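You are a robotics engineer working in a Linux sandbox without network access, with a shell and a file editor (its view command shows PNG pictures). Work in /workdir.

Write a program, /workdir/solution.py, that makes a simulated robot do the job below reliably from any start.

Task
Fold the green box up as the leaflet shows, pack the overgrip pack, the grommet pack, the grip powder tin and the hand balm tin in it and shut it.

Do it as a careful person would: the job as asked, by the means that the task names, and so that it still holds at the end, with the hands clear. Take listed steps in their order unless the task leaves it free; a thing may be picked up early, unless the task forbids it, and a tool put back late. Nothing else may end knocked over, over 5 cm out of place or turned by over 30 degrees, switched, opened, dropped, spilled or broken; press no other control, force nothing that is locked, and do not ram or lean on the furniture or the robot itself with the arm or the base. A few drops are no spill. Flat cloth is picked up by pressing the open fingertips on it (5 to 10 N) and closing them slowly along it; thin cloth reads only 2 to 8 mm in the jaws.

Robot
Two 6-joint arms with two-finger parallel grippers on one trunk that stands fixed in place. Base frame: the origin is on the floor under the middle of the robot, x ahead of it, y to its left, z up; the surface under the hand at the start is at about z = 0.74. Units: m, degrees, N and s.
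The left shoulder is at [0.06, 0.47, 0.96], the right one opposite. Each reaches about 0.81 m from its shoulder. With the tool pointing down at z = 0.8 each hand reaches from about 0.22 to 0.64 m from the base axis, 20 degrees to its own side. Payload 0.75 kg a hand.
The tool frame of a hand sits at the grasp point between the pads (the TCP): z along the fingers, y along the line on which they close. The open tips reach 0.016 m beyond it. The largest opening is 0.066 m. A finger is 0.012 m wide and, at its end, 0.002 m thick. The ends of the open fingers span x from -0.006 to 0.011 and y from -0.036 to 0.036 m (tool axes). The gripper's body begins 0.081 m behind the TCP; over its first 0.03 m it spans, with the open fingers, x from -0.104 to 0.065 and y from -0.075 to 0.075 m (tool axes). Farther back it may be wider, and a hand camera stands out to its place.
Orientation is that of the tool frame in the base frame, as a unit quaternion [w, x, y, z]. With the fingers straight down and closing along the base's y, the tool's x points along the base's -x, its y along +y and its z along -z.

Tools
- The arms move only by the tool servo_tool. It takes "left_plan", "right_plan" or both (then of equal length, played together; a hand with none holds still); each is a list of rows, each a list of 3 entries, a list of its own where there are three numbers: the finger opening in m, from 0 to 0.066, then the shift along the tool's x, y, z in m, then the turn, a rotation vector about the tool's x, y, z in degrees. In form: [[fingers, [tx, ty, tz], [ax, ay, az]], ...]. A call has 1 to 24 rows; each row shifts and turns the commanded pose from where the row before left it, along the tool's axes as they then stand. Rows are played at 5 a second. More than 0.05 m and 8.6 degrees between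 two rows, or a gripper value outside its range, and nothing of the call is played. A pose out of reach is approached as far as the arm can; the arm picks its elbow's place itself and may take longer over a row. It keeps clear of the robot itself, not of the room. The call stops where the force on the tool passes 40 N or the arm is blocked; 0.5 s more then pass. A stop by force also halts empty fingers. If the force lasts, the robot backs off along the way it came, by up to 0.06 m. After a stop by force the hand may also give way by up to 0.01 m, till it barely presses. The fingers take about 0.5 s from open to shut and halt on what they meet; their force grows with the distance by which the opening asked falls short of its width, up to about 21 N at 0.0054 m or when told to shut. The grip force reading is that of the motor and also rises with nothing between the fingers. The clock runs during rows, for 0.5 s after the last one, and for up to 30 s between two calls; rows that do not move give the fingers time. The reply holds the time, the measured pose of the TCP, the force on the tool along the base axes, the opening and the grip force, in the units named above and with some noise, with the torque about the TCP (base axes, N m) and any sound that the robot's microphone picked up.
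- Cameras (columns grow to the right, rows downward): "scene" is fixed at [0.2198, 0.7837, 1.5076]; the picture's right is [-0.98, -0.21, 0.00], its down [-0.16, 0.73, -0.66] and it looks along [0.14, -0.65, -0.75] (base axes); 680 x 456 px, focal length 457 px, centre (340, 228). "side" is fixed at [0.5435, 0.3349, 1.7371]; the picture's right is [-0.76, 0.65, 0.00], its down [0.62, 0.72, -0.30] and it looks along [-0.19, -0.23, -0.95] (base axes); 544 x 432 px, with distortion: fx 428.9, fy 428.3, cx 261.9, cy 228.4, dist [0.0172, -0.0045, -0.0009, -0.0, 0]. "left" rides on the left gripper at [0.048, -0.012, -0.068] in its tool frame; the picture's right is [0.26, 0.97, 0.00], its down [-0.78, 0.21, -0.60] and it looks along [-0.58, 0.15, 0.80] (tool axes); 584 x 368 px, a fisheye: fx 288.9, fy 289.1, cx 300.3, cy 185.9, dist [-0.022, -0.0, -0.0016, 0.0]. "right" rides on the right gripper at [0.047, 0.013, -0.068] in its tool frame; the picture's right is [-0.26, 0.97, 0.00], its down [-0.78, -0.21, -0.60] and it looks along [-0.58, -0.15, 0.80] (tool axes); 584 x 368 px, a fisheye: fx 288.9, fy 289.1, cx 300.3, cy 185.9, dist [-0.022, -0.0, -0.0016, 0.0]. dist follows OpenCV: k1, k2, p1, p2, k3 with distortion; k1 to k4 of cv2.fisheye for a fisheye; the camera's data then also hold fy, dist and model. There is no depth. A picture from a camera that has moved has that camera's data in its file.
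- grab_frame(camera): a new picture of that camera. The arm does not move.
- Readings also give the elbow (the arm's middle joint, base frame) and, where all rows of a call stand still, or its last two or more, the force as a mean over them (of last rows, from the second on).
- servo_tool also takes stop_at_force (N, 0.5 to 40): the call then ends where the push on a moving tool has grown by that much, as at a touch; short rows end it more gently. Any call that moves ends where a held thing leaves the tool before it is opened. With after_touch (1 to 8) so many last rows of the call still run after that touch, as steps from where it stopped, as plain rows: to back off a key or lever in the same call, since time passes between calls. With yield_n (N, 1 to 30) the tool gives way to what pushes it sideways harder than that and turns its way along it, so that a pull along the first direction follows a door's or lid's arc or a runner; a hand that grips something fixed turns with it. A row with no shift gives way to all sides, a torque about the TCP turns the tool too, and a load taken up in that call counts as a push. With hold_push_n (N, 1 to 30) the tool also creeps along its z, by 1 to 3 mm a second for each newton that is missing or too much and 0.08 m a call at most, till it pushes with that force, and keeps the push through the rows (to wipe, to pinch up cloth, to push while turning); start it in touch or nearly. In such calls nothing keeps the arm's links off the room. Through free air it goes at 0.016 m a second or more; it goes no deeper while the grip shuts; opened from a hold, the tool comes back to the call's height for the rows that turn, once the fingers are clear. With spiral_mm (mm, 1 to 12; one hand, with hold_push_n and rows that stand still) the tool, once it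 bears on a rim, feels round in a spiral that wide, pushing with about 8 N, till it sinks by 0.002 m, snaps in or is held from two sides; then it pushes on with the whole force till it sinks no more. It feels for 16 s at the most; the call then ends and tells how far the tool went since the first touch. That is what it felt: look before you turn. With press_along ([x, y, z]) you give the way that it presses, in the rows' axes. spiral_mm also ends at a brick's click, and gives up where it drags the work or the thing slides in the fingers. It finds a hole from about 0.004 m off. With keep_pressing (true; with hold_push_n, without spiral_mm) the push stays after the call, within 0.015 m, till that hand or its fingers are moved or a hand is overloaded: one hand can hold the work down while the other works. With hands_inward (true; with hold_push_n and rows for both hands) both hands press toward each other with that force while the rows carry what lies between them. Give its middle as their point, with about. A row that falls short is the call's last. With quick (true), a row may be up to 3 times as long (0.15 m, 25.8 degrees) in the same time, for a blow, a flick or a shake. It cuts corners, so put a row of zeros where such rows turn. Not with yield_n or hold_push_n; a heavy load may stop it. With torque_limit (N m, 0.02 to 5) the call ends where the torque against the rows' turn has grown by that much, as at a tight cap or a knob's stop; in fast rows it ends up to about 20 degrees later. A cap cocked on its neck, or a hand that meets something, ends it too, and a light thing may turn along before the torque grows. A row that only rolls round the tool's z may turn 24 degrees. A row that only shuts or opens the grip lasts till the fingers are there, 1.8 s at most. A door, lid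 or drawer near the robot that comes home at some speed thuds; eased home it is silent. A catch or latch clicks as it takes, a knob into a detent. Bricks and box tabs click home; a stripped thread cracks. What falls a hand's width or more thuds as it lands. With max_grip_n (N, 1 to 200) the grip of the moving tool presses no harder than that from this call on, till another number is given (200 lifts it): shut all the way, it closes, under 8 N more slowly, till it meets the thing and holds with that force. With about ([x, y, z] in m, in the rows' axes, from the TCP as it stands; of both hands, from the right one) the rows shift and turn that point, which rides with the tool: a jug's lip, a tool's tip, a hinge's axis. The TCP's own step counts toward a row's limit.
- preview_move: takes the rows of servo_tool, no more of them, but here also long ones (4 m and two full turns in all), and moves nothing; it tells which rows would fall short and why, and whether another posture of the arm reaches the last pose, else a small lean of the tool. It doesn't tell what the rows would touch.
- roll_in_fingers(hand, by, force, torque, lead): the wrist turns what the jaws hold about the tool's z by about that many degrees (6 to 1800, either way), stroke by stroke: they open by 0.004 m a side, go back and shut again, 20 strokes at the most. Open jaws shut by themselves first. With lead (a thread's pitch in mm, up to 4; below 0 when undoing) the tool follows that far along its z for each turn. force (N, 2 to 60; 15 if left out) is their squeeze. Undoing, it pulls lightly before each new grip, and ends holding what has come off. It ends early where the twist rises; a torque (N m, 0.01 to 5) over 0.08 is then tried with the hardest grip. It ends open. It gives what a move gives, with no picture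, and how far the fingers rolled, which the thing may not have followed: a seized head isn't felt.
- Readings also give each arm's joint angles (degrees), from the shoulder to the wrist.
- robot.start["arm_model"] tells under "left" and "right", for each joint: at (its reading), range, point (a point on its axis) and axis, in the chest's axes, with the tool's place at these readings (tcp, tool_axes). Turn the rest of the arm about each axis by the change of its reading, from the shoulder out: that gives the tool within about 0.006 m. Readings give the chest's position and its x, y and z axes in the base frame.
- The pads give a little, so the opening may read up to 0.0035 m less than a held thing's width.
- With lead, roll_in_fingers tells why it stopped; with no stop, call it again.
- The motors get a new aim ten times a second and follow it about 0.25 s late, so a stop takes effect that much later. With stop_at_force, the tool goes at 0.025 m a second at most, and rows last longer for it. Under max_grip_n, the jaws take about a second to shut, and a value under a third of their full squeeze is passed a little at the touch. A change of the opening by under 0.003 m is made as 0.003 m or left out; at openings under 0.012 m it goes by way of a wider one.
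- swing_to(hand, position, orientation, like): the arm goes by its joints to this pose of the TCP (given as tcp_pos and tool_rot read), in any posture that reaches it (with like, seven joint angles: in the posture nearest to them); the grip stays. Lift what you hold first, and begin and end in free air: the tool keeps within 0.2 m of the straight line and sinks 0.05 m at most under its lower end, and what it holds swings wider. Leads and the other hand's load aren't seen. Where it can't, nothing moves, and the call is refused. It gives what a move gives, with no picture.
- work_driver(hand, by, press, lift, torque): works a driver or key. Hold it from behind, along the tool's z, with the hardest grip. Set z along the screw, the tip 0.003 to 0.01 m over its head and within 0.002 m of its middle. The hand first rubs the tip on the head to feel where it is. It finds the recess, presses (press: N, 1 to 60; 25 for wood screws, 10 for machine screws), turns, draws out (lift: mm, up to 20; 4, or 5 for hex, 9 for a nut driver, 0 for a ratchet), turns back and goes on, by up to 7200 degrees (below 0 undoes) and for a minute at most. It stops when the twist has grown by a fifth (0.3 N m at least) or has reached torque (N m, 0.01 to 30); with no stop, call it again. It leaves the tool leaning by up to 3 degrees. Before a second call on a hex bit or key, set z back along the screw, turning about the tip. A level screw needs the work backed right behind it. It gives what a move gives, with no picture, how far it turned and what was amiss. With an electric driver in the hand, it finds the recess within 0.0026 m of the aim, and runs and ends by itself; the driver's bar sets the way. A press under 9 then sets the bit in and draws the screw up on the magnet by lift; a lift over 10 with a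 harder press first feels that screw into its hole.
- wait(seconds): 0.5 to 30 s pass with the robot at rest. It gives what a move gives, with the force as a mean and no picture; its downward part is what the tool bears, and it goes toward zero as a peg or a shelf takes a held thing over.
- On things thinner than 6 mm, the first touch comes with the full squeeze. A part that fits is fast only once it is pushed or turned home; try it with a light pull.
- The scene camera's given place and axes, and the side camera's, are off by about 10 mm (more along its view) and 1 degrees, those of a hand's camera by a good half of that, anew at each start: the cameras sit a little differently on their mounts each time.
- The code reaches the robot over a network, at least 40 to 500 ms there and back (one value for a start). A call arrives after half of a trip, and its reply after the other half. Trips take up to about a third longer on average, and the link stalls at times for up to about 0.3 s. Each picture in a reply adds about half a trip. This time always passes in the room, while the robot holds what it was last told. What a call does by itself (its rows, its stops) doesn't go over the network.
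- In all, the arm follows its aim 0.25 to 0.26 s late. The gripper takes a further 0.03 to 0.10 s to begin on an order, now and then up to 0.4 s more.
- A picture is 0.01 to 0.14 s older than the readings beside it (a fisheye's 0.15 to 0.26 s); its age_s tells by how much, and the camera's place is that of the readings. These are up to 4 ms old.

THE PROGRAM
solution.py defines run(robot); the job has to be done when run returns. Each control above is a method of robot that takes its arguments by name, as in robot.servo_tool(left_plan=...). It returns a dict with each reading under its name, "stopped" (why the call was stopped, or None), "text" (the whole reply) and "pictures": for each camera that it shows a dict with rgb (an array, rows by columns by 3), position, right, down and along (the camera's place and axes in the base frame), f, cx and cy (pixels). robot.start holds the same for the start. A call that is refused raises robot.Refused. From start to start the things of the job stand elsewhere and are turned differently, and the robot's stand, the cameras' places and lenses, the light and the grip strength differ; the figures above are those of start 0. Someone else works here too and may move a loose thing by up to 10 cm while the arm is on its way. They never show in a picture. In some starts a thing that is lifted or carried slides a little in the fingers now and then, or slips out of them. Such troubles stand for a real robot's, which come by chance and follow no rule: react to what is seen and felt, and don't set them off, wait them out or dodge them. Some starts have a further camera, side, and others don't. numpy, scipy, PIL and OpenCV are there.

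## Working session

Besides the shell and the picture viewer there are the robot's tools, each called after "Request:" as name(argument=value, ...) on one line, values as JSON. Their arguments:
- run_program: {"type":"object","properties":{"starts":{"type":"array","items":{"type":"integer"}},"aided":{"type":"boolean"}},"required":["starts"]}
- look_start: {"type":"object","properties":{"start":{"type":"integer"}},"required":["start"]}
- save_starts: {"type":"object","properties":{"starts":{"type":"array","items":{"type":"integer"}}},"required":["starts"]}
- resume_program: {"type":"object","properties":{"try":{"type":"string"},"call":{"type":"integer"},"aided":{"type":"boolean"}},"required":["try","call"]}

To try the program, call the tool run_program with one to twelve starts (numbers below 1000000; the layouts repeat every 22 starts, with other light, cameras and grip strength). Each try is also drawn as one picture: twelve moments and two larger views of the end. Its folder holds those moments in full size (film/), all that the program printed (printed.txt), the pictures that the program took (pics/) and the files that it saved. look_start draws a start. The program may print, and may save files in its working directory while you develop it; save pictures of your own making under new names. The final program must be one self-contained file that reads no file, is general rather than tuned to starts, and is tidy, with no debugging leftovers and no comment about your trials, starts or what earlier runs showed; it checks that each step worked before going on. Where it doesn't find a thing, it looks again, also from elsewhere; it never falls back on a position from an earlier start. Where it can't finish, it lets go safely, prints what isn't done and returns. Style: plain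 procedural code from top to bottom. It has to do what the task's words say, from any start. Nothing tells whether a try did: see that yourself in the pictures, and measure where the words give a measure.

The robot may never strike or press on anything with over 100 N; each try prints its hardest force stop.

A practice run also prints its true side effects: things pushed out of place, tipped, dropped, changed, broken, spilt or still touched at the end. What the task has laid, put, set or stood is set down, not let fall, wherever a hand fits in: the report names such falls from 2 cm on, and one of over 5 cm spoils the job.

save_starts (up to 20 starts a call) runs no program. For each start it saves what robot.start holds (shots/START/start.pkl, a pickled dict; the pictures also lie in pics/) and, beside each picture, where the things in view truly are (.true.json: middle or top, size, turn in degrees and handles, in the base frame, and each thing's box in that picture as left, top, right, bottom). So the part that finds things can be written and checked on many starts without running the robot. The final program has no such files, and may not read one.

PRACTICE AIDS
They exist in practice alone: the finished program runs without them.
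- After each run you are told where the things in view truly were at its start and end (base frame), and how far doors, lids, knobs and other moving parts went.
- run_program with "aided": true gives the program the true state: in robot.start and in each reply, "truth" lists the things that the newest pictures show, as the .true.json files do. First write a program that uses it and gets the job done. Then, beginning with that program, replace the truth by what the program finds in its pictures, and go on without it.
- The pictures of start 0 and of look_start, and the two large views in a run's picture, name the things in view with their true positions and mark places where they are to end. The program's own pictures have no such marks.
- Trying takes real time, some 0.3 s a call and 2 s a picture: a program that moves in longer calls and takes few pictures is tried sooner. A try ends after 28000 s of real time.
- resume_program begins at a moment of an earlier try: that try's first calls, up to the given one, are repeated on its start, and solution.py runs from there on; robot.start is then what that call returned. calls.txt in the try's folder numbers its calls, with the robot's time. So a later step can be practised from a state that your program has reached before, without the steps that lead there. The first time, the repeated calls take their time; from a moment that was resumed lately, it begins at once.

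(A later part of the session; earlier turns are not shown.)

Request:
run_program(starts=[106,108,111,112,113,114,115,116,117,118,119,120], aided=true)

```text
start 106: the program ran to its end; ended at 1792 s after 813 calls; force stops 4, the hardest at 40 N; side effects: none; picture: runs/061_start106/film.png
truly, at the start (base frame, m): green box middle [0.328, 0.17, 0.741], turned -13.0 degrees; overgrip pack middle [0.546, -0.14, 0.758], turned -101.0 degrees; green box inside top [0.329, 0.172, 0.743], turned -13.0 degrees; grommet pack middle [0.531, -0.219, 0.758], turned -101.0 degrees; grip powder tin middle [0.444, -0.118, 0.758], turned -101.0 degrees; hand balm tin middle [0.428, -0.197, 0.758], turned -101.0 degrees; green box front wall middle [0.305, 0.069, 0.741], turned to -0.0 degrees (shut 90.0, open 0.0); green box wall top middle [0.298, 0.04, 0.741], turned to -0.0 degrees (shut 90.0, open 0.0); green box right front ear middle [0.415, 0.044, 0.741], turned to -0.0 degrees (shut 90.0, open 0.0); green box inner wall middle [0.291, 0.012, 0.741], turned to -0.0 degrees (shut 90.0, open 0.0); green box right side middle [0.438, 0.144, 0.741], turned to -0.0 degrees (shut 90.0, open 0.0); green box left front ear middle [0.195, 0.096, 0.741], turned to -0.0 degrees (shut 90.0, open 0.0); green box left side middle [0.218, 0.196, 0.741], turned to -0.0 degrees (shut 90.0, open 0.0); green box back wall middle [0.352, 0.27, 0.741], turned to -0.0 degrees (shut 90.0, open 0.0); green box right back ear middle [0.462, 0.244, 0.741], turned to 0.0 degrees (shut 90.0, open 0.0); goods board middle [0.485, -0.167, 0.746], turned -101.0 degrees
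truly, at the end (base frame, m): green box middle [0.363, 0.094, 0.741], turned -6.0 degrees; overgrip pack middle [0.335, 0.131, 0.753], turned -96.0 degrees; green box inside top [0.364, 0.096, 0.743], turned -6.0 degrees; grommet pack middle [0.396, 0.123, 0.753], turned -96.0 degrees; grip powder tin middle [0.328, 0.073, 0.753], turned -46.0 degrees; hand balm tin middle [0.389, 0.07, 0.753], turned -49.0 degrees; goods board middle [0.485, -0.167, 0.746], turned -101.0 degrees; green box wall top middle [0.356, 0.021, 0.795], turned to 86.9 degrees (shut 90.0, open 0.0); green box lid middle [0.364, 0.101, 0.791], turned to 94.5 degrees (shut 90.0, open 0.0); green box front wall middle [0.355, 0.018, 0.768], turned to 89.5 degrees (shut 90.0, open 0.0); green box inner wall middle [0.356, 0.025, 0.769], turned to 92.3 degrees (shut 90.0, open 0.0); green box left front ear middle [0.299, 0.027, 0.767], turned to 89.6 degrees (shut 90.0, open 0.0); green box left lid wing middle [0.285, 0.107, 0.771], turned to 95.9 degrees (shut 90.0, open 0.0); green box lid flap middle [0.357, 0.029, 0.766], turned to 85.3 degrees (shut 90.0, open 0.0); green box right front ear middle [0.413, 0.015, 0.768], turned to 89.6 degrees (shut 90.0, open 0.0); green box left side middle [0.278, 0.103, 0.768], turned to 91.4 degrees (shut 90.0, open 0.0)
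truly, parts that move: green box front wall turns from 90 (shut) to 0 (open) degrees: -0 at the start, -0.1 to 90.9 on the way, 89.5 at the end; green box wall top turns from 90 (shut) to 0 (open) degrees: -0 at the start, -0.1 to 97 on the way, 86.9 at the end; green box right front ear turns from 90 (shut) to 0 (open) degrees: -0 at the start, -17.8 to 145.1 on the way, 89.6 at the end; green box inner wall turns from 90 (shut) to 0 (open) degrees: -0 at the start, -1.3 to 109.8 on the way, 92.3 at the end; green box right side turns from 90 (shut) to 0 (open) degrees: -0 at the start, -0 to 144.4 on the way, 89.7 at the end; green box left front ear turns from 90 (shut) to 0 (open) degrees: -0 at the start, -21.8 to 147.2 on the way, 89.6 at the end; green box left side turns from 90 (shut) to 0 (open) degrees: -0 at the start, -0 to 145.8 on the way, 91.4 at the end; green box back wall turns from 90 (shut) to 0 (open) degrees: -0 at the start, -0.5 to 90.5 on the way, 88.1 at the end
survey 49; fold_sides 199; fold_ears 324; inner 425; lock_front 466; fold_lid_flaps 630; pack 764; shut_lid 813; DONE

start 108: the program ran to its end; ended at 1449 s after 778 calls; force stops 0; side effects: none; picture: runs/061_start108/film.png
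truly, at the start (base frame, m): green box middle [0.406, 0.143, 0.741], turned 14.0 degrees; overgrip pack middle [0.295, -0.122, 0.758], turned -4.0 degrees; green box inside top [0.405, 0.145, 0.743], turned 14.0 degrees; grommet pack middle [0.375, -0.127, 0.758], turned -4.0 degrees; grip powder tin middle [0.286, -0.226, 0.758], turned -4.0 degrees; hand balm tin middle [0.366, -0.232, 0.758], turned -4.0 degrees; green box left side middle [0.296, 0.115, 0.741], turned to -0.0 degrees (shut 90.0, open 0.0); green box left front ear middle [0.322, 0.015, 0.741], turned to -0.0 degrees (shut 90.0, open 0.0); green box front wall middle [0.431, 0.043, 0.741], turned to -0.0 degrees (shut 90.0, open 0.0); green box wall top middle [0.439, 0.014, 0.741], turned to -0.0 degrees (shut 90.0, open 0.0); green box left back ear middle [0.27, 0.214, 0.741], turned to 0.0 degrees (shut 90.0, open 0.0); green box back wall middle [0.38, 0.243, 0.741], turned to -0.0 degrees (shut 90.0, open 0.0); green box inner wall middle [0.446, -0.014, 0.741], turned to -0.0 degrees (shut 90.0, open 0.0); goods board middle [0.329, -0.179, 0.746], turned -4.0 degrees; green box right side middle [0.515, 0.171, 0.741], turned to -0.0 degrees (shut 90.0, open 0.0); green box right front ear middle [0.541, 0.072, 0.741], turned to -0.0 degrees (shut 90.0, open 0.0)
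truly, at the end (base frame, m): green box inside top [0.366, 0.103, 0.743], turned -8.0 degrees; goods board middle [0.329, -0.18, 0.746], turned -4.0 degrees; green box lid middle [0.366, 0.108, 0.791], turned to 94.8 degrees (shut 90.0, open 0.0); green box wall top middle [0.355, 0.028, 0.795], turned to 78.5 degrees (shut 90.0, open 0.0); green box front wall middle [0.355, 0.025, 0.768], turned to 89.6 degrees (shut 90.0, open 0.0); green box left lid wing middle [0.286, 0.117, 0.771], turned to 93.3 degrees (shut 90.0, open 0.0); green box left side middle [0.28, 0.113, 0.768], turned to 91.4 degrees (shut 90.0, open 0.0); green box inner wall middle [0.356, 0.032, 0.77], turned to 100.6 degrees (shut 90.0, open 0.0); green box lid flap middle [0.356, 0.037, 0.766], turned to 84.9 degrees (shut 90.0, open 0.0); green box back wall middle [0.376, 0.178, 0.768], turned to 87.8 degrees (shut 90.0, open 0.0); green box right lid wing middle [0.445, 0.095, 0.771], turned to 97.7 degrees (shut 90.0, open 0.0); green box right side middle [0.451, 0.089, 0.768], turned to 89.7 degrees (shut 90.0, open 0.0); red t-shirt middle [0.667, -0.344, 0.772], its own corners (two of the hem, then the upper outer ends) [[0.746, -0.34, 0.741], [0.674, -0.348, 0.741], [0.618, -0.246, 0.741], [0.722, -0.421, 0.741]], the middle of its top edge [0.583, -0.322, 0.745], 21% lying open; box leaflet middle [0.717, 0.182, 0.873], turned -99.0 degrees
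truly, parts that move: green box left side turns from 90 (shut) to 0 (open) degrees: -0 at the start, -0 to 147 on the way, 91.4 at the end; green box left front ear turns from 90 (shut) to 0 (open) degrees: -0 at the start, -24.7 to 147.4 on the way, 89.6 at the end; green box front wall turns from 90 (shut) to 0 (open) degrees: -0 at the start, -0.1 to 91.3 on the way, 89.6 at the end; green box wall top turns from 90 (shut) to 0 (open) degrees: -0 at the start, -0 to 80.8 on the way, 78.5 at the end; green box left back ear turns from 90 (shut) to 0 (open) degrees: 0 at the start, -24.9 to 150 on the way, 89.5 at the end; green box back wall turns from 90 (shut) to 0 (open) degrees: -0 at the start, -0.9 to 90.5 on the way, 87.8 at the end; green box inner wall turns from 90 (shut) to 0 (open) degrees: -0 at the start, -0 to 124.5 on the way, 100.6 at the end; green box right side turns from 90 (shut) to 0 (open) degrees: -0 at the start, -0 to 144.9 on the way, 89.7 at the end
survey 50; fold_sides 167; fold_ears 301; inner 401; lock_front 439; fold_lid_flaps 609; pack 727; shut_lid 778; DONE

start 111: the program ran to its end; ended at 1468 s after 794 calls; force stops 1, the hardest at 40 N; side effects: none; picture: runs/061_start111/film.png
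truly, at the start (base frame, m): green box middle [0.375, 0.03, 0.741], turned 4.0 degrees; overgrip pack middle [0.418, -0.375, 0.758], turned 148.0 degrees; green box inside top [0.374, 0.032, 0.743], turned 4.0 degrees; grommet pack middle [0.35, -0.332, 0.758], turned 148.0 degrees; grip powder tin middle [0.475, -0.287, 0.758], turned 148.0 degrees; hand balm tin middle [0.407, -0.244, 0.758], turned 148.0 degrees; goods board middle [0.415, -0.308, 0.746], turned 148.0 degrees; green box left side middle [0.262, 0.022, 0.741], turned to -0.0 degrees (shut 90.0, open 0.0); green box inner wall middle [0.386, -0.132, 0.741], turned to -0.0 degrees (shut 90.0, open 0.0); green box left front ear middle [0.269, -0.08, 0.741], turned to -0.0 degrees (shut 90.0, open 0.0); green box front wall middle [0.382, -0.073, 0.741], turned to -0.0 degrees (shut 90.0, open 0.0); green box wall top middle [0.384, -0.103, 0.741], turned to -0.0 degrees (shut 90.0, open 0.0); green box left back ear middle [0.255, 0.125, 0.741], turned to 0.0 degrees (shut 90.0, open 0.0); green box back wall middle [0.367, 0.133, 0.741], turned to -0.0 degrees (shut 90.0, open 0.0); green box right side middle [0.487, 0.038, 0.741], turned to -0.0 degrees (shut 90.0, open 0.0); green box right front ear middle [0.494, -0.064, 0.741], turned to -0.0 degrees (shut 90.0, open 0.0)
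truly, at the end (base frame, m): green box middle [0.356, 0.104, 0.741], turned -3.0 degrees; green box inside top [0.356, 0.106, 0.743], turned -3.0 degrees; goods board middle [0.415, -0.308, 0.746], turned 148.0 degrees; green box lid middle [0.357, 0.111, 0.791], turned to 94.8 degrees (shut 90.0, open 0.0); green box wall top middle [0.352, 0.031, 0.795], turned to 82.2 degrees (shut 90.0, open 0.0); green box front wall middle [0.352, 0.028, 0.768], turned to 89.5 degrees (shut 90.0, open 0.0); green box left lid wing middle [0.276, 0.114, 0.771], turned to 94.7 degrees (shut 90.0, open 0.0); green box inner wall middle [0.352, 0.035, 0.769], turned to 96.9 degrees (shut 90.0, open 0.0); green box left side middle [0.271, 0.11, 0.768], turned to 91.4 degrees (shut 90.0, open 0.0); green box lid flap middle [0.352, 0.039, 0.766], turned to 84.9 degrees (shut 90.0, open 0.0); green box back wall middle [0.361, 0.182, 0.768], turned to 87.8 degrees (shut 90.0, open 0.0); green box right lid wing middle [0.437, 0.104, 0.771], turned to 94.4 degrees (shut 90.0, open 0.0); green box right side middle [0.443, 0.099, 0.768], turned to 89.7 degrees (shut 90.0, open 0.0); box leaflet middle [0.674, 0.179, 0.873], turned -93.0 degrees
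truly, parts that move: green box left side turns from 90 (shut) to 0 (open) degrees: -0 at the start, -0 to 146.6 on the way, 91.4 at the end; green box inner wall turns from 90 (shut) to 0 (open) degrees: -0 at the start, -1.2 to 107.4 on the way, 96.9 at the end; green box left front ear turns from 90 (shut) to 0 (open) degrees: -0 at the start, -23.7 to 147.6 on the way, 89.6 at the end; green box front wall turns from 90 (shut) to 0 (open) degrees: -0 at the start, -0.1 to 90.7 on the way, 89.5 at the end; green box wall top turns from 90 (shut) to 0 (open) degrees: -0 at the start, -0 to 97.3 on the way, 82.2 at the end; green box left back ear turns from 90 (shut) to 0 (open) degrees: 0 at the start, -23.9 to 146.6 on the way, 89.5 at the end; green box back wall turns from 90 (shut) to 0 (open) degrees: -0 at the start, -0.4 to 90.4 on the way, 87.8 at the end; green box right side turns from 90 (shut) to 0 (open) degrees: -0 at the start, -0 to 143.4 on the way, 89.7 at the end
survey 50; fold_sides 158; fold_ears 291; inner 382; lock_front 420; fold_lid_flaps 602; pack 743; shut_lid 794; DONE

start 112: the program ran to its end; ended at 1599 s after 781 calls; force stops 1, the hardest at 42 N; side effects: none; picture: runs/061_start112/film.png
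truly, at the start (base frame, m): green box middle [0.409, 0.314, 0.741], turned 8.0 degrees; overgrip pack middle [0.39, -0.138, 0.758], turned 153.0 degrees; green box inside top [0.409, 0.316, 0.743], turned 8.0 degrees; grommet pack middle [0.318, -0.102, 0.758], turned 153.0 degrees; grip powder tin middle [0.439, -0.045, 0.758], turned 153.0 degrees; hand balm tin middle [0.367, -0.009, 0.758], turned 153.0 degrees; green box left side middle [0.297, 0.298, 0.741], turned to -0.0 degrees (shut 90.0, open 0.0); green box back wall middle [0.394, 0.416, 0.741], turned to -0.0 degrees (shut 90.0, open 0.0); green box left back ear middle [0.282, 0.399, 0.741], turned to 0.0 degrees (shut 90.0, open 0.0); green box front wall middle [0.424, 0.212, 0.741], turned to -0.0 degrees (shut 90.0, open 0.0); green box left front ear middle [0.312, 0.196, 0.741], turned to -0.0 degrees (shut 90.0, open 0.0); green box wall top middle [0.429, 0.183, 0.741], turned to -0.0 degrees (shut 90.0, open 0.0); green box right side middle [0.521, 0.331, 0.741], turned to -0.0 degrees (shut 90.0, open 0.0); green box inner wall middle [0.433, 0.153, 0.741], turned to -0.0 degrees (shut 90.0, open 0.0); goods board middle [0.38, -0.072, 0.746], turned 153.0 degrees; green box right back ear middle [0.506, 0.432, 0.741], turned to 0.0 degrees (shut 90.0, open 0.0)
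truly, at the end (base frame, m): green box middle [0.373, 0.141, 0.741], turned -8.0 degrees; overgrip pack middle [0.349, 0.178, 0.753], turned -97.0 degrees; green box inside top [0.373, 0.143, 0.743], turned -8.0 degrees; grommet pack middle [0.409, 0.177, 0.753], turned -97.0 degrees; grip powder tin middle [0.342, 0.127, 0.762], turned 179.0 degrees; hand balm tin middle [0.404, 0.124, 0.753], turned 176.0 degrees; goods board middle [0.38, -0.078, 0.746], turned 154.0 degrees; green box lid middle [0.374, 0.146, 0.791], turned to 93.3 degrees (shut 90.0, open 0.0); green box wall top middle [0.363, 0.068, 0.795], turned to 78.7 degrees (shut 90.0, open 0.0); green box left lid wing middle [0.294, 0.155, 0.771], turned to 94.6 degrees (shut 90.0, open 0.0); green box left side middle [0.288, 0.152, 0.768], turned to 91.4 degrees (shut 90.0, open 0.0); green box left back ear middle [0.327, 0.221, 0.767], turned to 89.6 degrees (shut 90.0, open 0.0); green box left front ear middle [0.307, 0.076, 0.767], turned to 89.6 degrees (shut 90.0, open 0.0); green box inner wall middle [0.364, 0.072, 0.77], turned to 100.3 degrees (shut 90.0, open 0.0); green box lid flap middle [0.364, 0.076, 0.766], turned to 86.8 degrees (shut 90.0, open 0.0); green box back wall middle [0.383, 0.217, 0.768], turned to 89.4 degrees (shut 90.0, open 0.0)
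truly, parts that move: green box left side turns from 90 (shut) to 0 (open) degrees: -0 at the start, -0 to 147.4 on the way, 91.4 at the end; green box back wall turns from 90 (shut) to 0 (open) degrees: -0 at the start, -0.8 to 90.5 on the way, 89.4 at the end; green box left back ear turns from 90 (shut) to 0 (open) degrees: 0 at the start, -26.2 to 148 on the way, 89.6 at the end; green box front wall turns from 90 (shut) to 0 (open) degrees: -0 at the start, -0.1 to 91.3 on the way, 89.6 at the end; green box left front ear turns from 90 (shut) to 0 (open) degrees: -0 at the start, -25.9 to 147.7 on the way, 89.6 at the end; green box wall top turns from 90 (shut) to 0 (open) degrees: -0 at the start, -0.5 to 80.6 on the way, 78.7 at the end; green box right side turns from 90 (shut) to 0 (open) degrees: -0 at the start, -0 to 145.7 on the way, 89.6 at the end; green box inner wall turns from 90 (shut) to 0 (open) degrees: -0 at the start, -0 to 124.1 on the way, 100.3 at the end
survey 49; fold_sides 200; fold_ears 323; inner 406; lock_front 442; fold_lid_flaps 616; pack 732; shut_lid 781; DONE

start 113: the program ran to its end; ended at 1529 s after 779 calls; force stops 0; side effects: none; picture: runs/061_start113/film.png
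truly, at the start (base frame, m): green box middle [0.34, 0.171, 0.741], turned -3.0 degrees; overgrip pack middle [0.483, -0.219, 0.758], turned -129.0 degrees; green box inside top [0.34, 0.172, 0.743], turned -3.0 degrees; grommet pack middle [0.432, -0.281, 0.758], turned -129.0 degrees; grip powder tin middle [0.404, -0.151, 0.758], turned -129.0 degrees; hand balm tin middle [0.353, -0.213, 0.758], turned -129.0 degrees; green box wall top middle [0.333, 0.038, 0.741], turned to -0.0 degrees (shut 90.0, open 0.0); green box inner wall middle [0.331, 0.008, 0.741], turned to -0.0 degrees (shut 90.0, open 0.0); green box front wall middle [0.334, 0.068, 0.741], turned to -0.0 degrees (shut 90.0, open 0.0); green box left front ear middle [0.221, 0.075, 0.741], turned to -0.0 degrees (shut 90.0, open 0.0); goods board middle [0.417, -0.214, 0.746], turned -129.0 degrees; green box left side middle [0.227, 0.177, 0.741], turned to -0.0 degrees (shut 90.0, open 0.0); green box right front ear middle [0.447, 0.062, 0.741], turned to -0.0 degrees (shut 90.0, open 0.0); red t-shirt middle [0.667, -0.394, 0.772], its own corners (two of the hem, then the upper outer ends) [[0.746, -0.39, 0.741], [0.674, -0.398, 0.741], [0.618, -0.296, 0.741], [0.722, -0.471, 0.741]], the middle of its top edge [0.583, -0.372, 0.745], 21% lying open; green box right side middle [0.453, 0.164, 0.741], turned to -0.0 degrees (shut 90.0, open 0.0); green box back wall middle [0.346, 0.274, 0.741], turned to -0.0 degrees (shut 90.0, open 0.0)
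truly, at the end (base frame, m): green box middle [0.369, 0.092, 0.741], turned -8.0 degrees; overgrip pack middle [0.344, 0.127, 0.753], turned -97.0 degrees; green box inside top [0.369, 0.094, 0.743], turned -8.0 degrees; grommet pack middle [0.404, 0.117, 0.753], turned -97.0 degrees; grip powder tin middle [0.336, 0.071, 0.753], turned -76.0 degrees; hand balm tin middle [0.395, 0.066, 0.753], turned -76.0 degrees; goods board middle [0.417, -0.214, 0.746], turned -129.0 degrees; green box wall top middle [0.359, 0.019, 0.795], turned to 78.6 degrees (shut 90.0, open 0.0); green box lid middle [0.37, 0.099, 0.791], turned to 94.3 degrees (shut 90.0, open 0.0); green box front wall middle [0.359, 0.016, 0.768], turned to 89.6 degrees (shut 90.0, open 0.0); green box inner wall middle [0.36, 0.023, 0.77], turned to 100.5 degrees (shut 90.0, open 0.0); green box left front ear middle [0.303, 0.027, 0.767], turned to 89.6 degrees (shut 90.0, open 0.0); green box left lid wing middle [0.29, 0.107, 0.771], turned to 94.8 degrees (shut 90.0, open 0.0); green box lid flap middle [0.36, 0.028, 0.766], turned to 85.5 degrees (shut 90.0, open 0.0); green box left side middle [0.284, 0.104, 0.768], turned to 91.4 degrees (shut 90.0, open 0.0); green box left back ear middle [0.322, 0.173, 0.767], turned to 89.6 degrees (shut 90.0, open 0.0)
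truly, parts that move: green box wall top turns from 90 (shut) to 0 (open) degrees: -0 at the start, -1.3 to 80.7 on the way, 78.6 at the end; green box inner wall turns from 90 (shut) to 0 (open) degrees: -0 at the start, -0 to 131.4 on the way, 100.5 at the end; green box front wall turns from 90 (shut) to 0 (open) degrees: -0 at the start, -0.4 to 91.8 on the way, 89.6 at the end; green box left front ear turns from 90 (shut) to 0 (open) degrees: -0 at the start, -24.9 to 145.7 on the way, 89.6 at the end; green box left side turns from 90 (shut) to 0 (open) degrees: -0 at the start, -0 to 147.1 on the way, 91.4 at the end; green box right front ear turns from 90 (shut) to 0 (open) degrees: -0 at the start, -18.9 to 146 on the way, 89.6 at the end; green box right side turns from 90 (shut) to 0 (open) degrees: -0 at the start, -0 to 144.9 on the way, 89.7 at the end; green box back wall turns from 90 (shut) to 0 (open) degrees: -0 at the start, -2.6 to 90.5 on the way, 88.1 at the end
survey 53; fold_sides 171; fold_ears 285; inner 381; inner 417; lock_front 458; fold_lid_flaps 612; pack 730; shut_lid 779; DONE

start 114: the program ran to its end; ended at 1477 s after 783 calls; force stops 0; side effects: none; picture: runs/061_start114/film.png
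truly, at the start (base frame, m): green box middle [0.35, 0.266, 0.741], turned 9.0 degrees; overgrip pack middle [0.391, -0.137, 0.758], turned -170.0 degrees; green box inside top [0.35, 0.268, 0.743], turned 9.0 degrees; grommet pack middle [0.312, -0.151, 0.758], turned -170.0 degrees; grip powder tin middle [0.375, -0.033, 0.758], turned -170.0 degrees; hand balm tin middle [0.297, -0.047, 0.758], turned -170.0 degrees; green box right side middle [0.462, 0.284, 0.741], turned to -0.0 degrees (shut 90.0, open 0.0); green box front wall middle [0.366, 0.164, 0.741], turned to -0.0 degrees (shut 90.0, open 0.0); goods board middle [0.344, -0.089, 0.746], turned -170.0 degrees; green box right front ear middle [0.478, 0.183, 0.741], turned to -0.0 degrees (shut 90.0, open 0.0); green box wall top middle [0.371, 0.135, 0.741], turned to -0.0 degrees (shut 90.0, open 0.0); green box back wall middle [0.334, 0.368, 0.741], turned to -0.0 degrees (shut 90.0, open 0.0); green box inner wall middle [0.376, 0.106, 0.741], turned to -0.0 degrees (shut 90.0, open 0.0); green box right back ear middle [0.445, 0.385, 0.741], turned to 0.0 degrees (shut 90.0, open 0.0); green box left side middle [0.238, 0.248, 0.741], turned to -0.0 degrees (shut 90.0, open 0.0); green box left front ear middle [0.255, 0.147, 0.741], turned to -0.0 degrees (shut 90.0, open 0.0)
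truly, at the end (base frame, m): green box middle [0.372, 0.121, 0.741], turned -6.0 degrees; green box inside top [0.372, 0.122, 0.743], turned -6.0 degrees; goods board middle [0.344, -0.091, 0.746], turned -171.0 degrees; green box lid middle [0.372, 0.127, 0.791], turned to 94.5 degrees (shut 90.0, open 0.0); green box wall top middle [0.364, 0.048, 0.795], turned to 79.2 degrees (shut 90.0, open 0.0); green box left lid wing middle [0.292, 0.134, 0.771], turned to 93.6 degrees (shut 90.0, open 0.0); green box left side middle [0.286, 0.13, 0.768], turned to 90.9 degrees (shut 90.0, open 0.0); green box front wall middle [0.363, 0.044, 0.768], turned to 89.6 degrees (shut 90.0, open 0.0); green box inner wall middle [0.364, 0.051, 0.77], turned to 99.9 degrees (shut 90.0, open 0.0); green box lid flap middle [0.365, 0.056, 0.766], turned to 85.3 degrees (shut 90.0, open 0.0); green box back wall middle [0.38, 0.198, 0.768], turned to 88.1 degrees (shut 90.0, open 0.0); green box right side middle [0.458, 0.111, 0.768], turned to 89.7 degrees (shut 90.0, open 0.0); red t-shirt middle [0.667, -0.294, 0.772], its own corners (two of the hem, then the upper outer ends) [[0.746, -0.29, 0.741], [0.674, -0.298, 0.741], [0.618, -0.196, 0.741], [0.722, -0.371, 0.741]], the middle of its top edge [0.583, -0.272, 0.745], 21% lying open
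truly, parts that move: green box right side turns from 90 (shut) to 0 (open) degrees: -0 at the start, -0 to 137.9 on the way, 89.7 at the end; green box front wall turns from 90 (shut) to 0 (open) degrees: -0 at the start, -0.1 to 90.8 on the way, 89.6 at the end; green box right front ear turns from 90 (shut) to 0 (open) degrees: -0 at the start, -4.7 to 144.7 on the way, 89.6 at the end; green box wall top turns from 90 (shut) to 0 (open) degrees: -0 at the start, -0.3 to 81 on the way, 79.2 at the end; green box back wall turns from 90 (shut) to 0 (open) degrees: -0 at the start, -1.1 to 89.7 on the way, 88.1 at the end; green box inner wall turns from 90 (shut) to 0 (open) degrees: -0 at the start, -0 to 124.2 on the way, 99.9 at the end; green box right back ear turns from 90 (shut) to 0 (open) degrees: 0 at the start, -4.8 to 147.4 on the way, 89.5 at the end; green box left side turns from 90 (shut) to 0 (open) degrees: -0 at the start, -0 to 148.4 on the way, 90.9 at the end
survey 50; fold_sides 170; fold_ears 304; inner 392; lock_front 432; fold_lid_flaps 614; pack 732; shut_lid 783; DONE

start 115: the program ran to its end; ended at 1434 s after 778 calls; force stops 1, the hardest at 40 N; side effects: none; picture: runs/061_start115/film.png
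truly, at the start (base frame, m): green box middle [0.482, 0.247, 0.741], turned 5.0 degrees; overgrip pack middle [0.579, -0.022, 0.758], turned -86.0 degrees; green box inside top [0.482, 0.249, 0.743], turned 5.0 degrees; grommet pack middle [0.584, -0.102, 0.758], turned -86.0 degrees; grip powder tin middle [0.474, -0.026, 0.758], turned -86.0 degrees; hand balm tin middle [0.479, -0.106, 0.758], turned -86.0 degrees; green box left side middle [0.369, 0.237, 0.741], turned to -0.0 degrees (shut 90.0, open 0.0); green box left front ear middle [0.379, 0.135, 0.741], turned to -0.0 degrees (shut 90.0, open 0.0); green box front wall middle [0.491, 0.144, 0.741], turned to -0.0 degrees (shut 90.0, open 0.0); green box left back ear middle [0.36, 0.339, 0.741], turned to 0.0 degrees (shut 90.0, open 0.0); green box wall top middle [0.494, 0.115, 0.741], turned to -0.0 degrees (shut 90.0, open 0.0); green box inner wall middle [0.497, 0.085, 0.741], turned to -0.0 degrees (shut 90.0, open 0.0); green box back wall middle [0.472, 0.35, 0.741], turned to -0.0 degrees (shut 90.0, open 0.0); green box right side middle [0.595, 0.258, 0.741], turned to -0.0 degrees (shut 90.0, open 0.0); green box right front ear middle [0.604, 0.156, 0.741], turned to -0.0 degrees (shut 90.0, open 0.0); green box left lid wing middle [0.361, 0.442, 0.741], turned to 0.0 degrees (shut 90.0, open 0.0)
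truly, at the end (base frame, m): green box middle [0.357, 0.096, 0.741], turned -7.0 degrees; green box inside top [0.357, 0.098, 0.743], turned -7.0 degrees; green box wall top middle [0.349, 0.023, 0.795], turned to 88.7 degrees (shut 90.0, open 0.0); green box lid middle [0.358, 0.103, 0.791], turned to 94.3 degrees (shut 90.0, open 0.0); green box front wall middle [0.348, 0.02, 0.768], turned to 89.5 degrees (shut 90.0, open 0.0); green box inner wall middle [0.349, 0.027, 0.769], turned to 90.5 degrees (shut 90.0, open 0.0); green box lid flap middle [0.35, 0.031, 0.766], turned to 85.5 degrees (shut 90.0, open 0.0); green box left lid wing middle [0.278, 0.11, 0.771], turned to 93.4 degrees (shut 90.0, open 0.0); green box left side middle [0.272, 0.106, 0.768], turned to 91.1 degrees (shut 90.0, open 0.0); green box back wall middle [0.366, 0.173, 0.768], turned to 88.3 degrees (shut 90.0, open 0.0); goods board middle [0.53, -0.062, 0.746], turned -86.0 degrees; green box right lid wing middle [0.438, 0.091, 0.771], turned to 94.0 degrees (shut 90.0, open 0.0); green box right side middle [0.443, 0.086, 0.768], turned to 89.7 degrees (shut 90.0, open 0.0); red t-shirt middle [0.717, -0.294, 0.772], its own corners (two of the hem, then the upper outer ends) [[0.796, -0.29, 0.741], [0.724, -0.298, 0.741], [0.668, -0.196, 0.741], [0.772, -0.371, 0.741]], the middle of its top edge [0.633, -0.272, 0.745], 21% lying open
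truly, parts that move: green box left side turns from 90 (shut) to 0 (open) degrees: -0 at the start, -0 to 146.3 on the way, 91.1 at the end; green box left front ear turns from 90 (shut) to 0 (open) degrees: -0 at the start, -22.7 to 145.7 on the way, 89.6 at the end; green box front wall turns from 90 (shut) to 0 (open) degrees: -0 at the start, -2.6 to 90.9 on the way, 89.5 at the end; green box left back ear turns from 90 (shut) to 0 (open) degrees: 0 at the start, -23 to 150.1 on the way, 89.6 at the end; green box wall top turns from 90 (shut) to 0 (open) degrees: -0 at the start, -0 to 97.4 on the way, 88.7 at the end; green box inner wall turns from 90 (shut) to 0 (open) degrees: -0 at the start, -0 to 109.8 on the way, 90.5 at the end; green box back wall turns from 90 (shut) to 0 (open) degrees: -0 at the start, -0.6 to 90.2 on the way, 88.3 at the end; green box right side turns from 90 (shut) to 0 (open) degrees: -0 at the start, -0 to 145.9 on the way, 89.7 at the end
survey 50; fold_sides 169; fold_ears 293; inner 360; lock_front 405; fold_lid_flaps 619; pack 727; shut_lid 778; DONE

start 116: the program ran to its end; ended at 1384 s after 714 calls; force stops 0; side effects: none; picture: runs/061_start116/film.png
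truly, at the start (base frame, m): green box middle [0.374, 0.199, 0.741], turned 10.0 degrees; overgrip pack middle [0.413, -0.219, 0.758], turned 180.0 degrees; green box inside top [0.374, 0.201, 0.743], turned 10.0 degrees; grommet pack middle [0.333, -0.219, 0.758], turned 180.0 degrees; grip powder tin middle [0.415, -0.114, 0.758], turned 180.0 degrees; hand balm tin middle [0.335, -0.114, 0.758], turned 180.0 degrees; goods board middle [0.375, -0.164, 0.746], turned 180.0 degrees; green box inner wall middle [0.401, 0.039, 0.741], turned to -0.0 degrees (shut 90.0, open 0.0); green box left front ear middle [0.28, 0.079, 0.741], turned to -0.0 degrees (shut 90.0, open 0.0); green box wall top middle [0.396, 0.068, 0.741], turned to -0.0 degrees (shut 90.0, open 0.0); green box left side middle [0.263, 0.18, 0.741], turned to -0.0 degrees (shut 90.0, open 0.0); green box front wall middle [0.391, 0.097, 0.741], turned to -0.0 degrees (shut 90.0, open 0.0); green box right front ear middle [0.503, 0.117, 0.741], turned to -0.0 degrees (shut 90.0, open 0.0); green box left back ear middle [0.246, 0.282, 0.741], turned to 0.0 degrees (shut 90.0, open 0.0); green box back wall middle [0.357, 0.301, 0.741], turned to -0.0 degrees (shut 90.0, open 0.0); green box right side middle [0.486, 0.218, 0.741], turned to -0.0 degrees (shut 90.0, open 0.0)
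truly, at the end (base frame, m): green box middle [0.362, 0.101, 0.741], turned -8.0 degrees; overgrip pack middle [0.338, 0.136, 0.753], turned -98.0 degrees; green box inside top [0.362, 0.103, 0.743], turned -8.0 degrees; grommet pack middle [0.397, 0.125, 0.753], turned -98.0 degrees; grip powder tin middle [0.329, 0.08, 0.753], turned -128.0 degrees; hand balm tin middle [0.389, 0.072, 0.753], turned -159.0 degrees; goods board middle [0.375, -0.164, 0.746], turned 180.0 degrees; green box lid middle [0.363, 0.108, 0.791], turned to 94.7 degrees (shut 90.0, open 0.0); green box wall top middle [0.351, 0.028, 0.795], turned to 88.5 degrees (shut 90.0, open 0.0); green box front wall middle [0.351, 0.025, 0.768], turned to 89.5 degrees (shut 90.0, open 0.0); green box left lid wing middle [0.283, 0.117, 0.771], turned to 94.7 degrees (shut 90.0, open 0.0); green box inner wall middle [0.352, 0.032, 0.769], turned to 90.7 degrees (shut 90.0, open 0.0); green box left side middle [0.277, 0.113, 0.768], turned to 91.4 degrees (shut 90.0, open 0.0); green box right front ear middle [0.408, 0.02, 0.768], turned to 89.6 degrees (shut 90.0, open 0.0); green box left front ear middle [0.295, 0.037, 0.767], turned to 89.6 degrees (shut 90.0, open 0.0); green box lid flap middle [0.353, 0.036, 0.766], turned to 85.0 degrees (shut 90.0, open 0.0)
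truly, parts that move: green box inner wall turns from 90 (shut) to 0 (open) degrees: -0 at the start, -1.3 to 109.7 on the way, 90.7 at the end; green box left front ear turns from 90 (shut) to 0 (open) degrees: -0 at the start, -22.9 to 148.3 on the way, 89.6 at the end; green box wall top turns from 90 (shut) to 0 (open) degrees: -0 at the start, -0 to 97.6 on the way, 88.5 at the end; green box left side turns from 90 (shut) to 0 (open) degrees: -0 at the start, -0 to 146.4 on the way, 91.4 at the end; green box front wall turns from 90 (shut) to 0 (open) degrees: -0 at the start, -0.1 to 90.8 on the way, 89.5 at the end; green box right front ear turns from 90 (shut) to 0 (open) degrees: -0 at the start, -21.3 to 146.3 on the way, 89.6 at the end; green box left back ear turns from 90 (shut) to 0 (open) degrees: 0 at the start, -23.2 to 148.4 on the way, 89.5 at the end; green box back wall turns from 90 (shut) to 0 (open) degrees: -0 at the start, -0.6 to 90.4 on the way, 87.8 at the end
survey 49; fold_sides 158; fold_ears 281; inner 352; lock_front 393; fold_lid_flaps 547; pack 665; shut_lid 714; DONE

start 117: the program ran to its end; ended at 1688 s after 917 calls; force stops 2, the hardest at 48 N; side effects: none; picture: runs/061_start117/film.png
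truly, at the start (base frame, m): green box middle [0.358, 0.238, 0.741], turned -7.0 degrees; overgrip pack middle [0.419, -0.044, 0.758], turned -65.0 degrees; green box inside top [0.358, 0.24, 0.743], turned -7.0 degrees; grommet pack middle [0.454, -0.116, 0.758], turned -65.0 degrees; grip powder tin middle [0.324, -0.087, 0.758], turned -65.0 degrees; hand balm tin middle [0.358, -0.159, 0.758], turned -65.0 degrees; goods board middle [0.386, -0.102, 0.746], turned -65.0 degrees; green box front wall middle [0.345, 0.136, 0.741], turned to -0.0 degrees (shut 90.0, open 0.0); green box wall top middle [0.341, 0.106, 0.741], turned to -0.0 degrees (shut 90.0, open 0.0); green box inner wall middle [0.337, 0.077, 0.741], turned to -0.0 degrees (shut 90.0, open 0.0); green box left front ear middle [0.233, 0.151, 0.741], turned to -0.0 degrees (shut 90.0, open 0.0); green box left side middle [0.246, 0.253, 0.741], turned to -0.0 degrees (shut 90.0, open 0.0); green box right front ear middle [0.457, 0.122, 0.741], turned to -0.0 degrees (shut 90.0, open 0.0); green box right side middle [0.47, 0.224, 0.741], turned to -0.0 degrees (shut 90.0, open 0.0); green box back wall middle [0.371, 0.341, 0.741], turned to -0.0 degrees (shut 90.0, open 0.0); green box left back ear middle [0.259, 0.354, 0.741], turned to 0.0 degrees (shut 90.0, open 0.0)
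truly, at the end (base frame, m): green box middle [0.357, 0.106, 0.741], turned -8.0 degrees; green box inside top [0.357, 0.108, 0.743], turned -8.0 degrees; goods board middle [0.386, -0.102, 0.746], turned -65.0 degrees; green box lid middle [0.358, 0.113, 0.791], turned to 94.8 degrees (shut 90.0, open 0.0); green box wall top middle [0.346, 0.034, 0.795], turned to 78.5 degrees (shut 90.0, open 0.0); green box front wall middle [0.346, 0.03, 0.768], turned to 89.6 degrees (shut 90.0, open 0.0); green box left lid wing middle [0.278, 0.122, 0.771], turned to 94.8 degrees (shut 90.0, open 0.0); green box left side middle [0.272, 0.118, 0.768], turned to 91.4 degrees (shut 90.0, open 0.0); green box inner wall middle [0.347, 0.037, 0.77], turned to 100.5 degrees (shut 90.0, open 0.0); green box lid flap middle [0.348, 0.042, 0.766], turned to 85.0 degrees (shut 90.0, open 0.0); green box back wall middle [0.368, 0.183, 0.768], turned to 87.8 degrees (shut 90.0, open 0.0); green box right side middle [0.442, 0.094, 0.768], turned to 89.7 degrees (shut 90.0, open 0.0); red t-shirt middle [0.667, -0.294, 0.772], its own corners (two of the hem, then the upper outer ends) [[0.746, -0.29, 0.741], [0.674, -0.298, 0.741], [0.618, -0.196, 0.741], [0.722, -0.371, 0.741]], the middle of its top edge [0.583, -0.272, 0.745], 21% lying open; box leaflet middle [0.702, 0.151, 0.873], turned -95.0 degrees
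truly, parts that move: green box front wall turns from 90 (shut) to 0 (open) degrees: -0 at the start, -0.1 to 91 on the way, 89.6 at the end; green box wall top turns from 90 (shut) to 0 (open) degrees: -0 at the start, -1.4 to 80.4 on the way, 78.5 at the end; green box inner wall turns from 90 (shut) to 0 (open) degrees: -0 at the start, -0 to 123.3 on the way, 100.5 at the end; green box left front ear turns from 90 (shut) to 0 (open) degrees: -0 at the start, -24.3 to 146.4 on the way, 89.6 at the end; green box left side turns from 90 (shut) to 0 (open) degrees: -0 at the start, -0 to 146.8 on the way, 91.4 at the end; green box right front ear turns from 90 (shut) to 0 (open) degrees: -0 at the start, -17.7 to 145.2 on the way, 89.6 at the end; green box right side turns from 90 (shut) to 0 (open) degrees: -0 at the start, -0 to 144.4 on the way, 89.7 at the end; green box back wall turns from 90 (shut) to 0 (open) degrees: -0 at the start, -1.2 to 90.4 on the way, 87.8 at the end
survey 50; fold_sides 276; fold_ears 399; inner 483; lock_front 522; fold_lid_flaps 748; pack 866; shut_lid 917; DONE

start 118: the program ran to its end; ended at 1810 s after 808 calls; force stops 2, the hardest at 40 N; side effects: none; picture: runs/061_start118/film.png
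truly, at the start (base frame, m): green box middle [0.438, 0.247, 0.741], turned -18.0 degrees; overgrip pack middle [0.357, -0.071, 0.758], turned -25.0 degrees; green box inside top [0.439, 0.249, 0.743], turned -18.0 degrees; grommet pack middle [0.43, -0.105, 0.758], turned -25.0 degrees; grip powder tin middle [0.311, -0.165, 0.758], turned -25.0 degrees; hand balm tin middle [0.384, -0.199, 0.758], turned -25.0 degrees; green box front wall middle [0.407, 0.149, 0.741], turned to -0.0 degrees (shut 90.0, open 0.0); green box left front ear middle [0.299, 0.184, 0.741], turned to -0.0 degrees (shut 90.0, open 0.0); green box wall top middle [0.398, 0.121, 0.741], turned to -0.0 degrees (shut 90.0, open 0.0); green box inner wall middle [0.389, 0.092, 0.741], turned to 0.0 degrees (shut 90.0, open 0.0); green box left side middle [0.33, 0.282, 0.741], turned to -0.0 degrees (shut 90.0, open 0.0); goods board middle [0.369, -0.137, 0.746], turned -25.0 degrees; green box right front ear middle [0.515, 0.115, 0.741], turned to -0.0 degrees (shut 90.0, open 0.0); green box right side middle [0.546, 0.213, 0.741], turned to -0.0 degrees (shut 90.0, open 0.0); green box back wall middle [0.47, 0.346, 0.741], turned to -0.0 degrees (shut 90.0, open 0.0); green box left back ear middle [0.362, 0.379, 0.741], turned to 0.0 degrees (shut 90.0, open 0.0)
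truly, at the end (base frame, m): green box middle [0.363, 0.092, 0.741], turned -7.0 degrees; green box inside top [0.363, 0.094, 0.743], turned -7.0 degrees; goods board middle [0.37, -0.136, 0.746], turned -25.0 degrees; green box wall top middle [0.354, 0.019, 0.795], turned to 78.2 degrees (shut 90.0, open 0.0); green box lid middle [0.364, 0.099, 0.791], turned to 94.8 degrees (shut 90.0, open 0.0); green box front wall middle [0.353, 0.016, 0.768], turned to 89.6 degrees (shut 90.0, open 0.0); green box inner wall middle [0.354, 0.023, 0.77], turned to 100.8 degrees (shut 90.0, open 0.0); green box left lid wing middle [0.284, 0.107, 0.771], turned to 95.6 degrees (shut 90.0, open 0.0); green box left side middle [0.278, 0.103, 0.768], turned to 91.4 degrees (shut 90.0, open 0.0); green box back wall middle [0.373, 0.169, 0.768], turned to 87.8 degrees (shut 90.0, open 0.0); green box right side middle [0.449, 0.081, 0.768], turned to 89.7 degrees (shut 90.0, open 0.0); red t-shirt middle [0.667, -0.294, 0.772], its own corners (two of the hem, then the upper outer ends) [[0.746, -0.29, 0.741], [0.674, -0.298, 0.741], [0.618, -0.196, 0.741], [0.722, -0.371, 0.741]], the middle of its top edge [0.583, -0.272, 0.745], 21% lying open; box leaflet middle [0.727, 0.148, 0.873], turned -106.0 degrees
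truly, parts that move: green box front wall turns from 90 (shut) to 0 (open) degrees: -0 at the start, -0.3 to 91.4 on the way, 89.6 at the end; green box left front ear turns from 90 (shut) to 0 (open) degrees: -0 at the start, -22.5 to 147.3 on the way, 89.6 at the end; green box wall top turns from 90 (shut) to 0 (open) degrees: -0 at the start, -1.6 to 80.3 on the way, 78.2 at the end; green box inner wall turns from 90 (shut) to 0 (open) degrees: 0 at the start, 0 to 123.2 on the way, 100.8 at the end; green box left side turns from 90 (shut) to 0 (open) degrees: -0 at the start, -0 to 146.2 on the way, 91.4 at the end; green box right front ear turns from 90 (shut) to 0 (open) degrees: -0 at the start, -15.2 to 144.4 on the way, 89.6 at the end; green box right side turns from 90 (shut) to 0 (open) degrees: -0 at the start, -0 to 143.5 on the way, 89.7 at the end; green box back wall turns from 90 (shut) to 0 (open) degrees: -0 at the start, -1.2 to 90.4 on the way, 87.8 at the end
survey 50; fold_sides 201; fold_ears 335; inner 425; lock_front 464; fold_lid_flaps 624; pack 757; shut_lid 808; DONE

start 119: the program ran to its end; ended at 1587 s after 742 calls; force stops 2, the hardest at 40 N; side effects: none; picture: runs/061_start119/film.png
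truly, at the start (base frame, m): green box middle [0.366, 0.074, 0.741], turned 22.0 degrees; overgrip pack middle [0.386, -0.213, 0.758], turned -83.0 degrees; green box inside top [0.366, 0.075, 0.743], turned 22.0 degrees; grommet pack middle [0.396, -0.292, 0.758], turned -83.0 degrees; grip powder tin middle [0.282, -0.224, 0.758], turned -83.0 degrees; hand balm tin middle [0.291, -0.303, 0.758], turned -83.0 degrees; green box front wall middle [0.405, -0.022, 0.741], turned to -0.0 degrees (shut 90.0, open 0.0); green box left side middle [0.261, 0.031, 0.741], turned to -0.0 degrees (shut 90.0, open 0.0); green box wall top middle [0.417, -0.05, 0.741], turned to -0.0 degrees (shut 90.0, open 0.0); green box left front ear middle [0.3, -0.064, 0.741], turned to -0.0 degrees (shut 90.0, open 0.0); green box inner wall middle [0.428, -0.077, 0.741], turned to -0.0 degrees (shut 90.0, open 0.0); green box back wall middle [0.327, 0.169, 0.741], turned to -0.0 degrees (shut 90.0, open 0.0); green box right side middle [0.471, 0.116, 0.741], turned to -0.0 degrees (shut 90.0, open 0.0); green box left back ear middle [0.223, 0.126, 0.741], turned to 0.0 degrees (shut 90.0, open 0.0); green box right front ear middle [0.51, 0.021, 0.741], turned to -0.0 degrees (shut 90.0, open 0.0); green box right back ear middle [0.432, 0.211, 0.741], turned to 0.0 degrees (shut 90.0, open 0.0)
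truly, at the end (base frame, m): green box middle [0.359, 0.104, 0.741], turned -7.0 degrees; overgrip pack middle [0.333, 0.14, 0.753], turned -97.0 degrees; green box inside top [0.359, 0.106, 0.743], turned -7.0 degrees; grommet pack middle [0.389, 0.129, 0.753], turned -97.0 degrees; grip powder tin middle [0.325, 0.082, 0.753], turned -61.0 degrees; hand balm tin middle [0.384, 0.075, 0.753], turned -31.0 degrees; goods board middle [0.336, -0.257, 0.746], turned -83.0 degrees; green box lid middle [0.36, 0.111, 0.791], turned to 94.8 degrees (shut 90.0, open 0.0); green box wall top middle [0.35, 0.031, 0.795], turned to 88.8 degrees (shut 90.0, open 0.0); green box front wall middle [0.35, 0.028, 0.768], turned to 89.5 degrees (shut 90.0, open 0.0); green box left lid wing middle [0.28, 0.119, 0.771], turned to 95.2 degrees (shut 90.0, open 0.0); green box left side middle [0.274, 0.115, 0.768], turned to 91.3 degrees (shut 90.0, open 0.0); green box inner wall middle [0.351, 0.035, 0.769], turned to 90.4 degrees (shut 90.0, open 0.0); green box left front ear middle [0.294, 0.038, 0.767], turned to 89.6 degrees (shut 90.0, open 0.0); green box right front ear middle [0.407, 0.024, 0.768], turned to 89.6 degrees (shut 90.0, open 0.0); green box lid flap middle [0.351, 0.039, 0.766], turned to 84.9 degrees (shut 90.0, open 0.0)
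truly, parts that move: green box front wall turns from 90 (shut) to 0 (open) degrees: -0 at the start, -0.1 to 90.7 on the way, 89.5 at the end; green box left side turns from 90 (shut) to 0 (open) degrees: -0 at the start, -0 to 146.5 on the way, 91.3 at the end; green box wall top turns from 90 (shut) to 0 (open) degrees: -0 at the start, -0 to 97.3 on the way, 88.8 at the end; green box left front ear turns from 90 (shut) to 0 (open) degrees: -0 at the start, -23.4 to 147.4 on the way, 89.6 at the end; green box inner wall turns from 90 (shut) to 0 (open) degrees: -0 at the start, -1.2 to 109.6 on the way, 90.4 at the end; green box back wall turns from 90 (shut) to 0 (open) degrees: -0 at the start, -1.2 to 90.4 on the way, 87.8 at the end; green box right side turns from 90 (shut) to 0 (open) degrees: -0 at the start, -0 to 143.6 on the way, 89.7 at the end; green box left back ear turns from 90 (shut) to 0 (open) degrees: 0 at the start, -23.7 to 147.7 on the way, 89.5 at the end
survey 49; fold_sides 167; fold_ears 293; inner 365; lock_front 406; fold_lid_flaps 579; pack 693; shut_lid 742; DONE

start 120: the program ran to its end; ended at 1437 s after 745 calls; force stops 0; side effects: none; picture: runs/061_start120/film.png
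truly, at the start (base frame, m): green box middle [0.402, 0.231, 0.741], turned 23.0 degrees; overgrip pack middle [0.436, -0.191, 0.758], turned 94.0 degrees; green box inside top [0.402, 0.233, 0.743], turned 23.0 degrees; grommet pack middle [0.43, -0.111, 0.758], turned 94.0 degrees; grip powder tin middle [0.541, -0.185, 0.758], turned 94.0 degrees; hand balm tin middle [0.535, -0.105, 0.758], turned 94.0 degrees; green box left side middle [0.298, 0.187, 0.741], turned to -0.0 degrees (shut 90.0, open 0.0); green box front wall middle [0.443, 0.136, 0.741], turned to -0.0 degrees (shut 90.0, open 0.0); green box left front ear middle [0.339, 0.092, 0.741], turned to -0.0 degrees (shut 90.0, open 0.0); green box back wall middle [0.362, 0.326, 0.741], turned to -0.0 degrees (shut 90.0, open 0.0); green box wall top middle [0.455, 0.109, 0.741], turned to -0.0 degrees (shut 90.0, open 0.0); green box left back ear middle [0.258, 0.281, 0.741], turned to 0.0 degrees (shut 90.0, open 0.0); green box inner wall middle [0.466, 0.082, 0.741], turned to -0.0 degrees (shut 90.0, open 0.0); green box right side middle [0.506, 0.276, 0.741], turned to -0.0 degrees (shut 90.0, open 0.0); green box right front ear middle [0.546, 0.181, 0.741], turned to -0.0 degrees (shut 90.0, open 0.0); green box right back ear middle [0.466, 0.37, 0.741], turned to 0.0 degrees (shut 90.0, open 0.0)
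truly, at the end (base frame, m): green box middle [0.362, 0.102, 0.741], turned -7.0 degrees; overgrip pack middle [0.334, 0.143, 0.753], turned 84.0 degrees; green box inside top [0.362, 0.104, 0.743], turned -7.0 degrees; grommet pack middle [0.396, 0.13, 0.753], turned 83.0 degrees; grip powder tin middle [0.328, 0.081, 0.753], turned 147.0 degrees; hand balm tin middle [0.388, 0.078, 0.753], turned 146.0 degrees; goods board middle [0.488, -0.149, 0.746], turned 94.0 degrees; green box lid middle [0.363, 0.109, 0.791], turned to 94.8 degrees (shut 90.0, open 0.0); green box wall top middle [0.353, 0.029, 0.795], turned to 84.0 degrees (shut 90.0, open 0.0); green box front wall middle [0.353, 0.026, 0.768], turned to 89.5 degrees (shut 90.0, open 0.0); green box left lid wing middle [0.283, 0.117, 0.771], turned to 94.9 degrees (shut 90.0, open 0.0); green box inner wall middle [0.354, 0.033, 0.769], turned to 95.2 degrees (shut 90.0, open 0.0); green box left side middle [0.277, 0.113, 0.768], turned to 91.4 degrees (shut 90.0, open 0.0); green box left front ear middle [0.297, 0.036, 0.767], turned to 89.6 degrees (shut 90.0, open 0.0); green box lid flap middle [0.354, 0.038, 0.766], turned to 84.9 degrees (shut 90.0, open 0.0); green box left back ear middle [0.314, 0.182, 0.767], turned to 89.5 degrees (shut 90.0, open 0.0)
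truly, parts that move: green box left side turns from 90 (shut) to 0 (open) degrees: -0 at the start, -0 to 145.4 on the way, 91.4 at the end; green box front wall turns from 90 (shut) to 0 (open) degrees: -0 at the start, -0.7 to 91.1 on the way, 89.5 at the end; green box left front ear turns from 90 (shut) to 0 (open) degrees: -0 at the start, -20.5 to 146.3 on the way, 89.6 at the end; green box back wall turns from 90 (shut) to 0 (open) degrees: -0 at the start, -0.5 to 90.5 on the way, 87.8 at the end; green box wall top turns from 90 (shut) to 0 (open) degrees: -0 at the start, -0.1 to 96.2 on the way, 84 at the end; green box left back ear turns from 90 (shut) to 0 (open) degrees: 0 at the start, -20.8 to 148.6 on the way, 89.5 at the end; green box inner wall turns from 90 (shut) to 0 (open) degrees: -0 at the start, -0 to 109.3 on the way, 95.2 at the end; green box right side turns from 90 (shut) to 0 (open) degrees: -0 at the start, -0 to 145.2 on the way, 89.7 at the end
survey 49; fold_sides 179; fold_ears 302; inner 372; lock_front 409; fold_lid_flaps 582; pack 696; shut_lid 745; DONE
```

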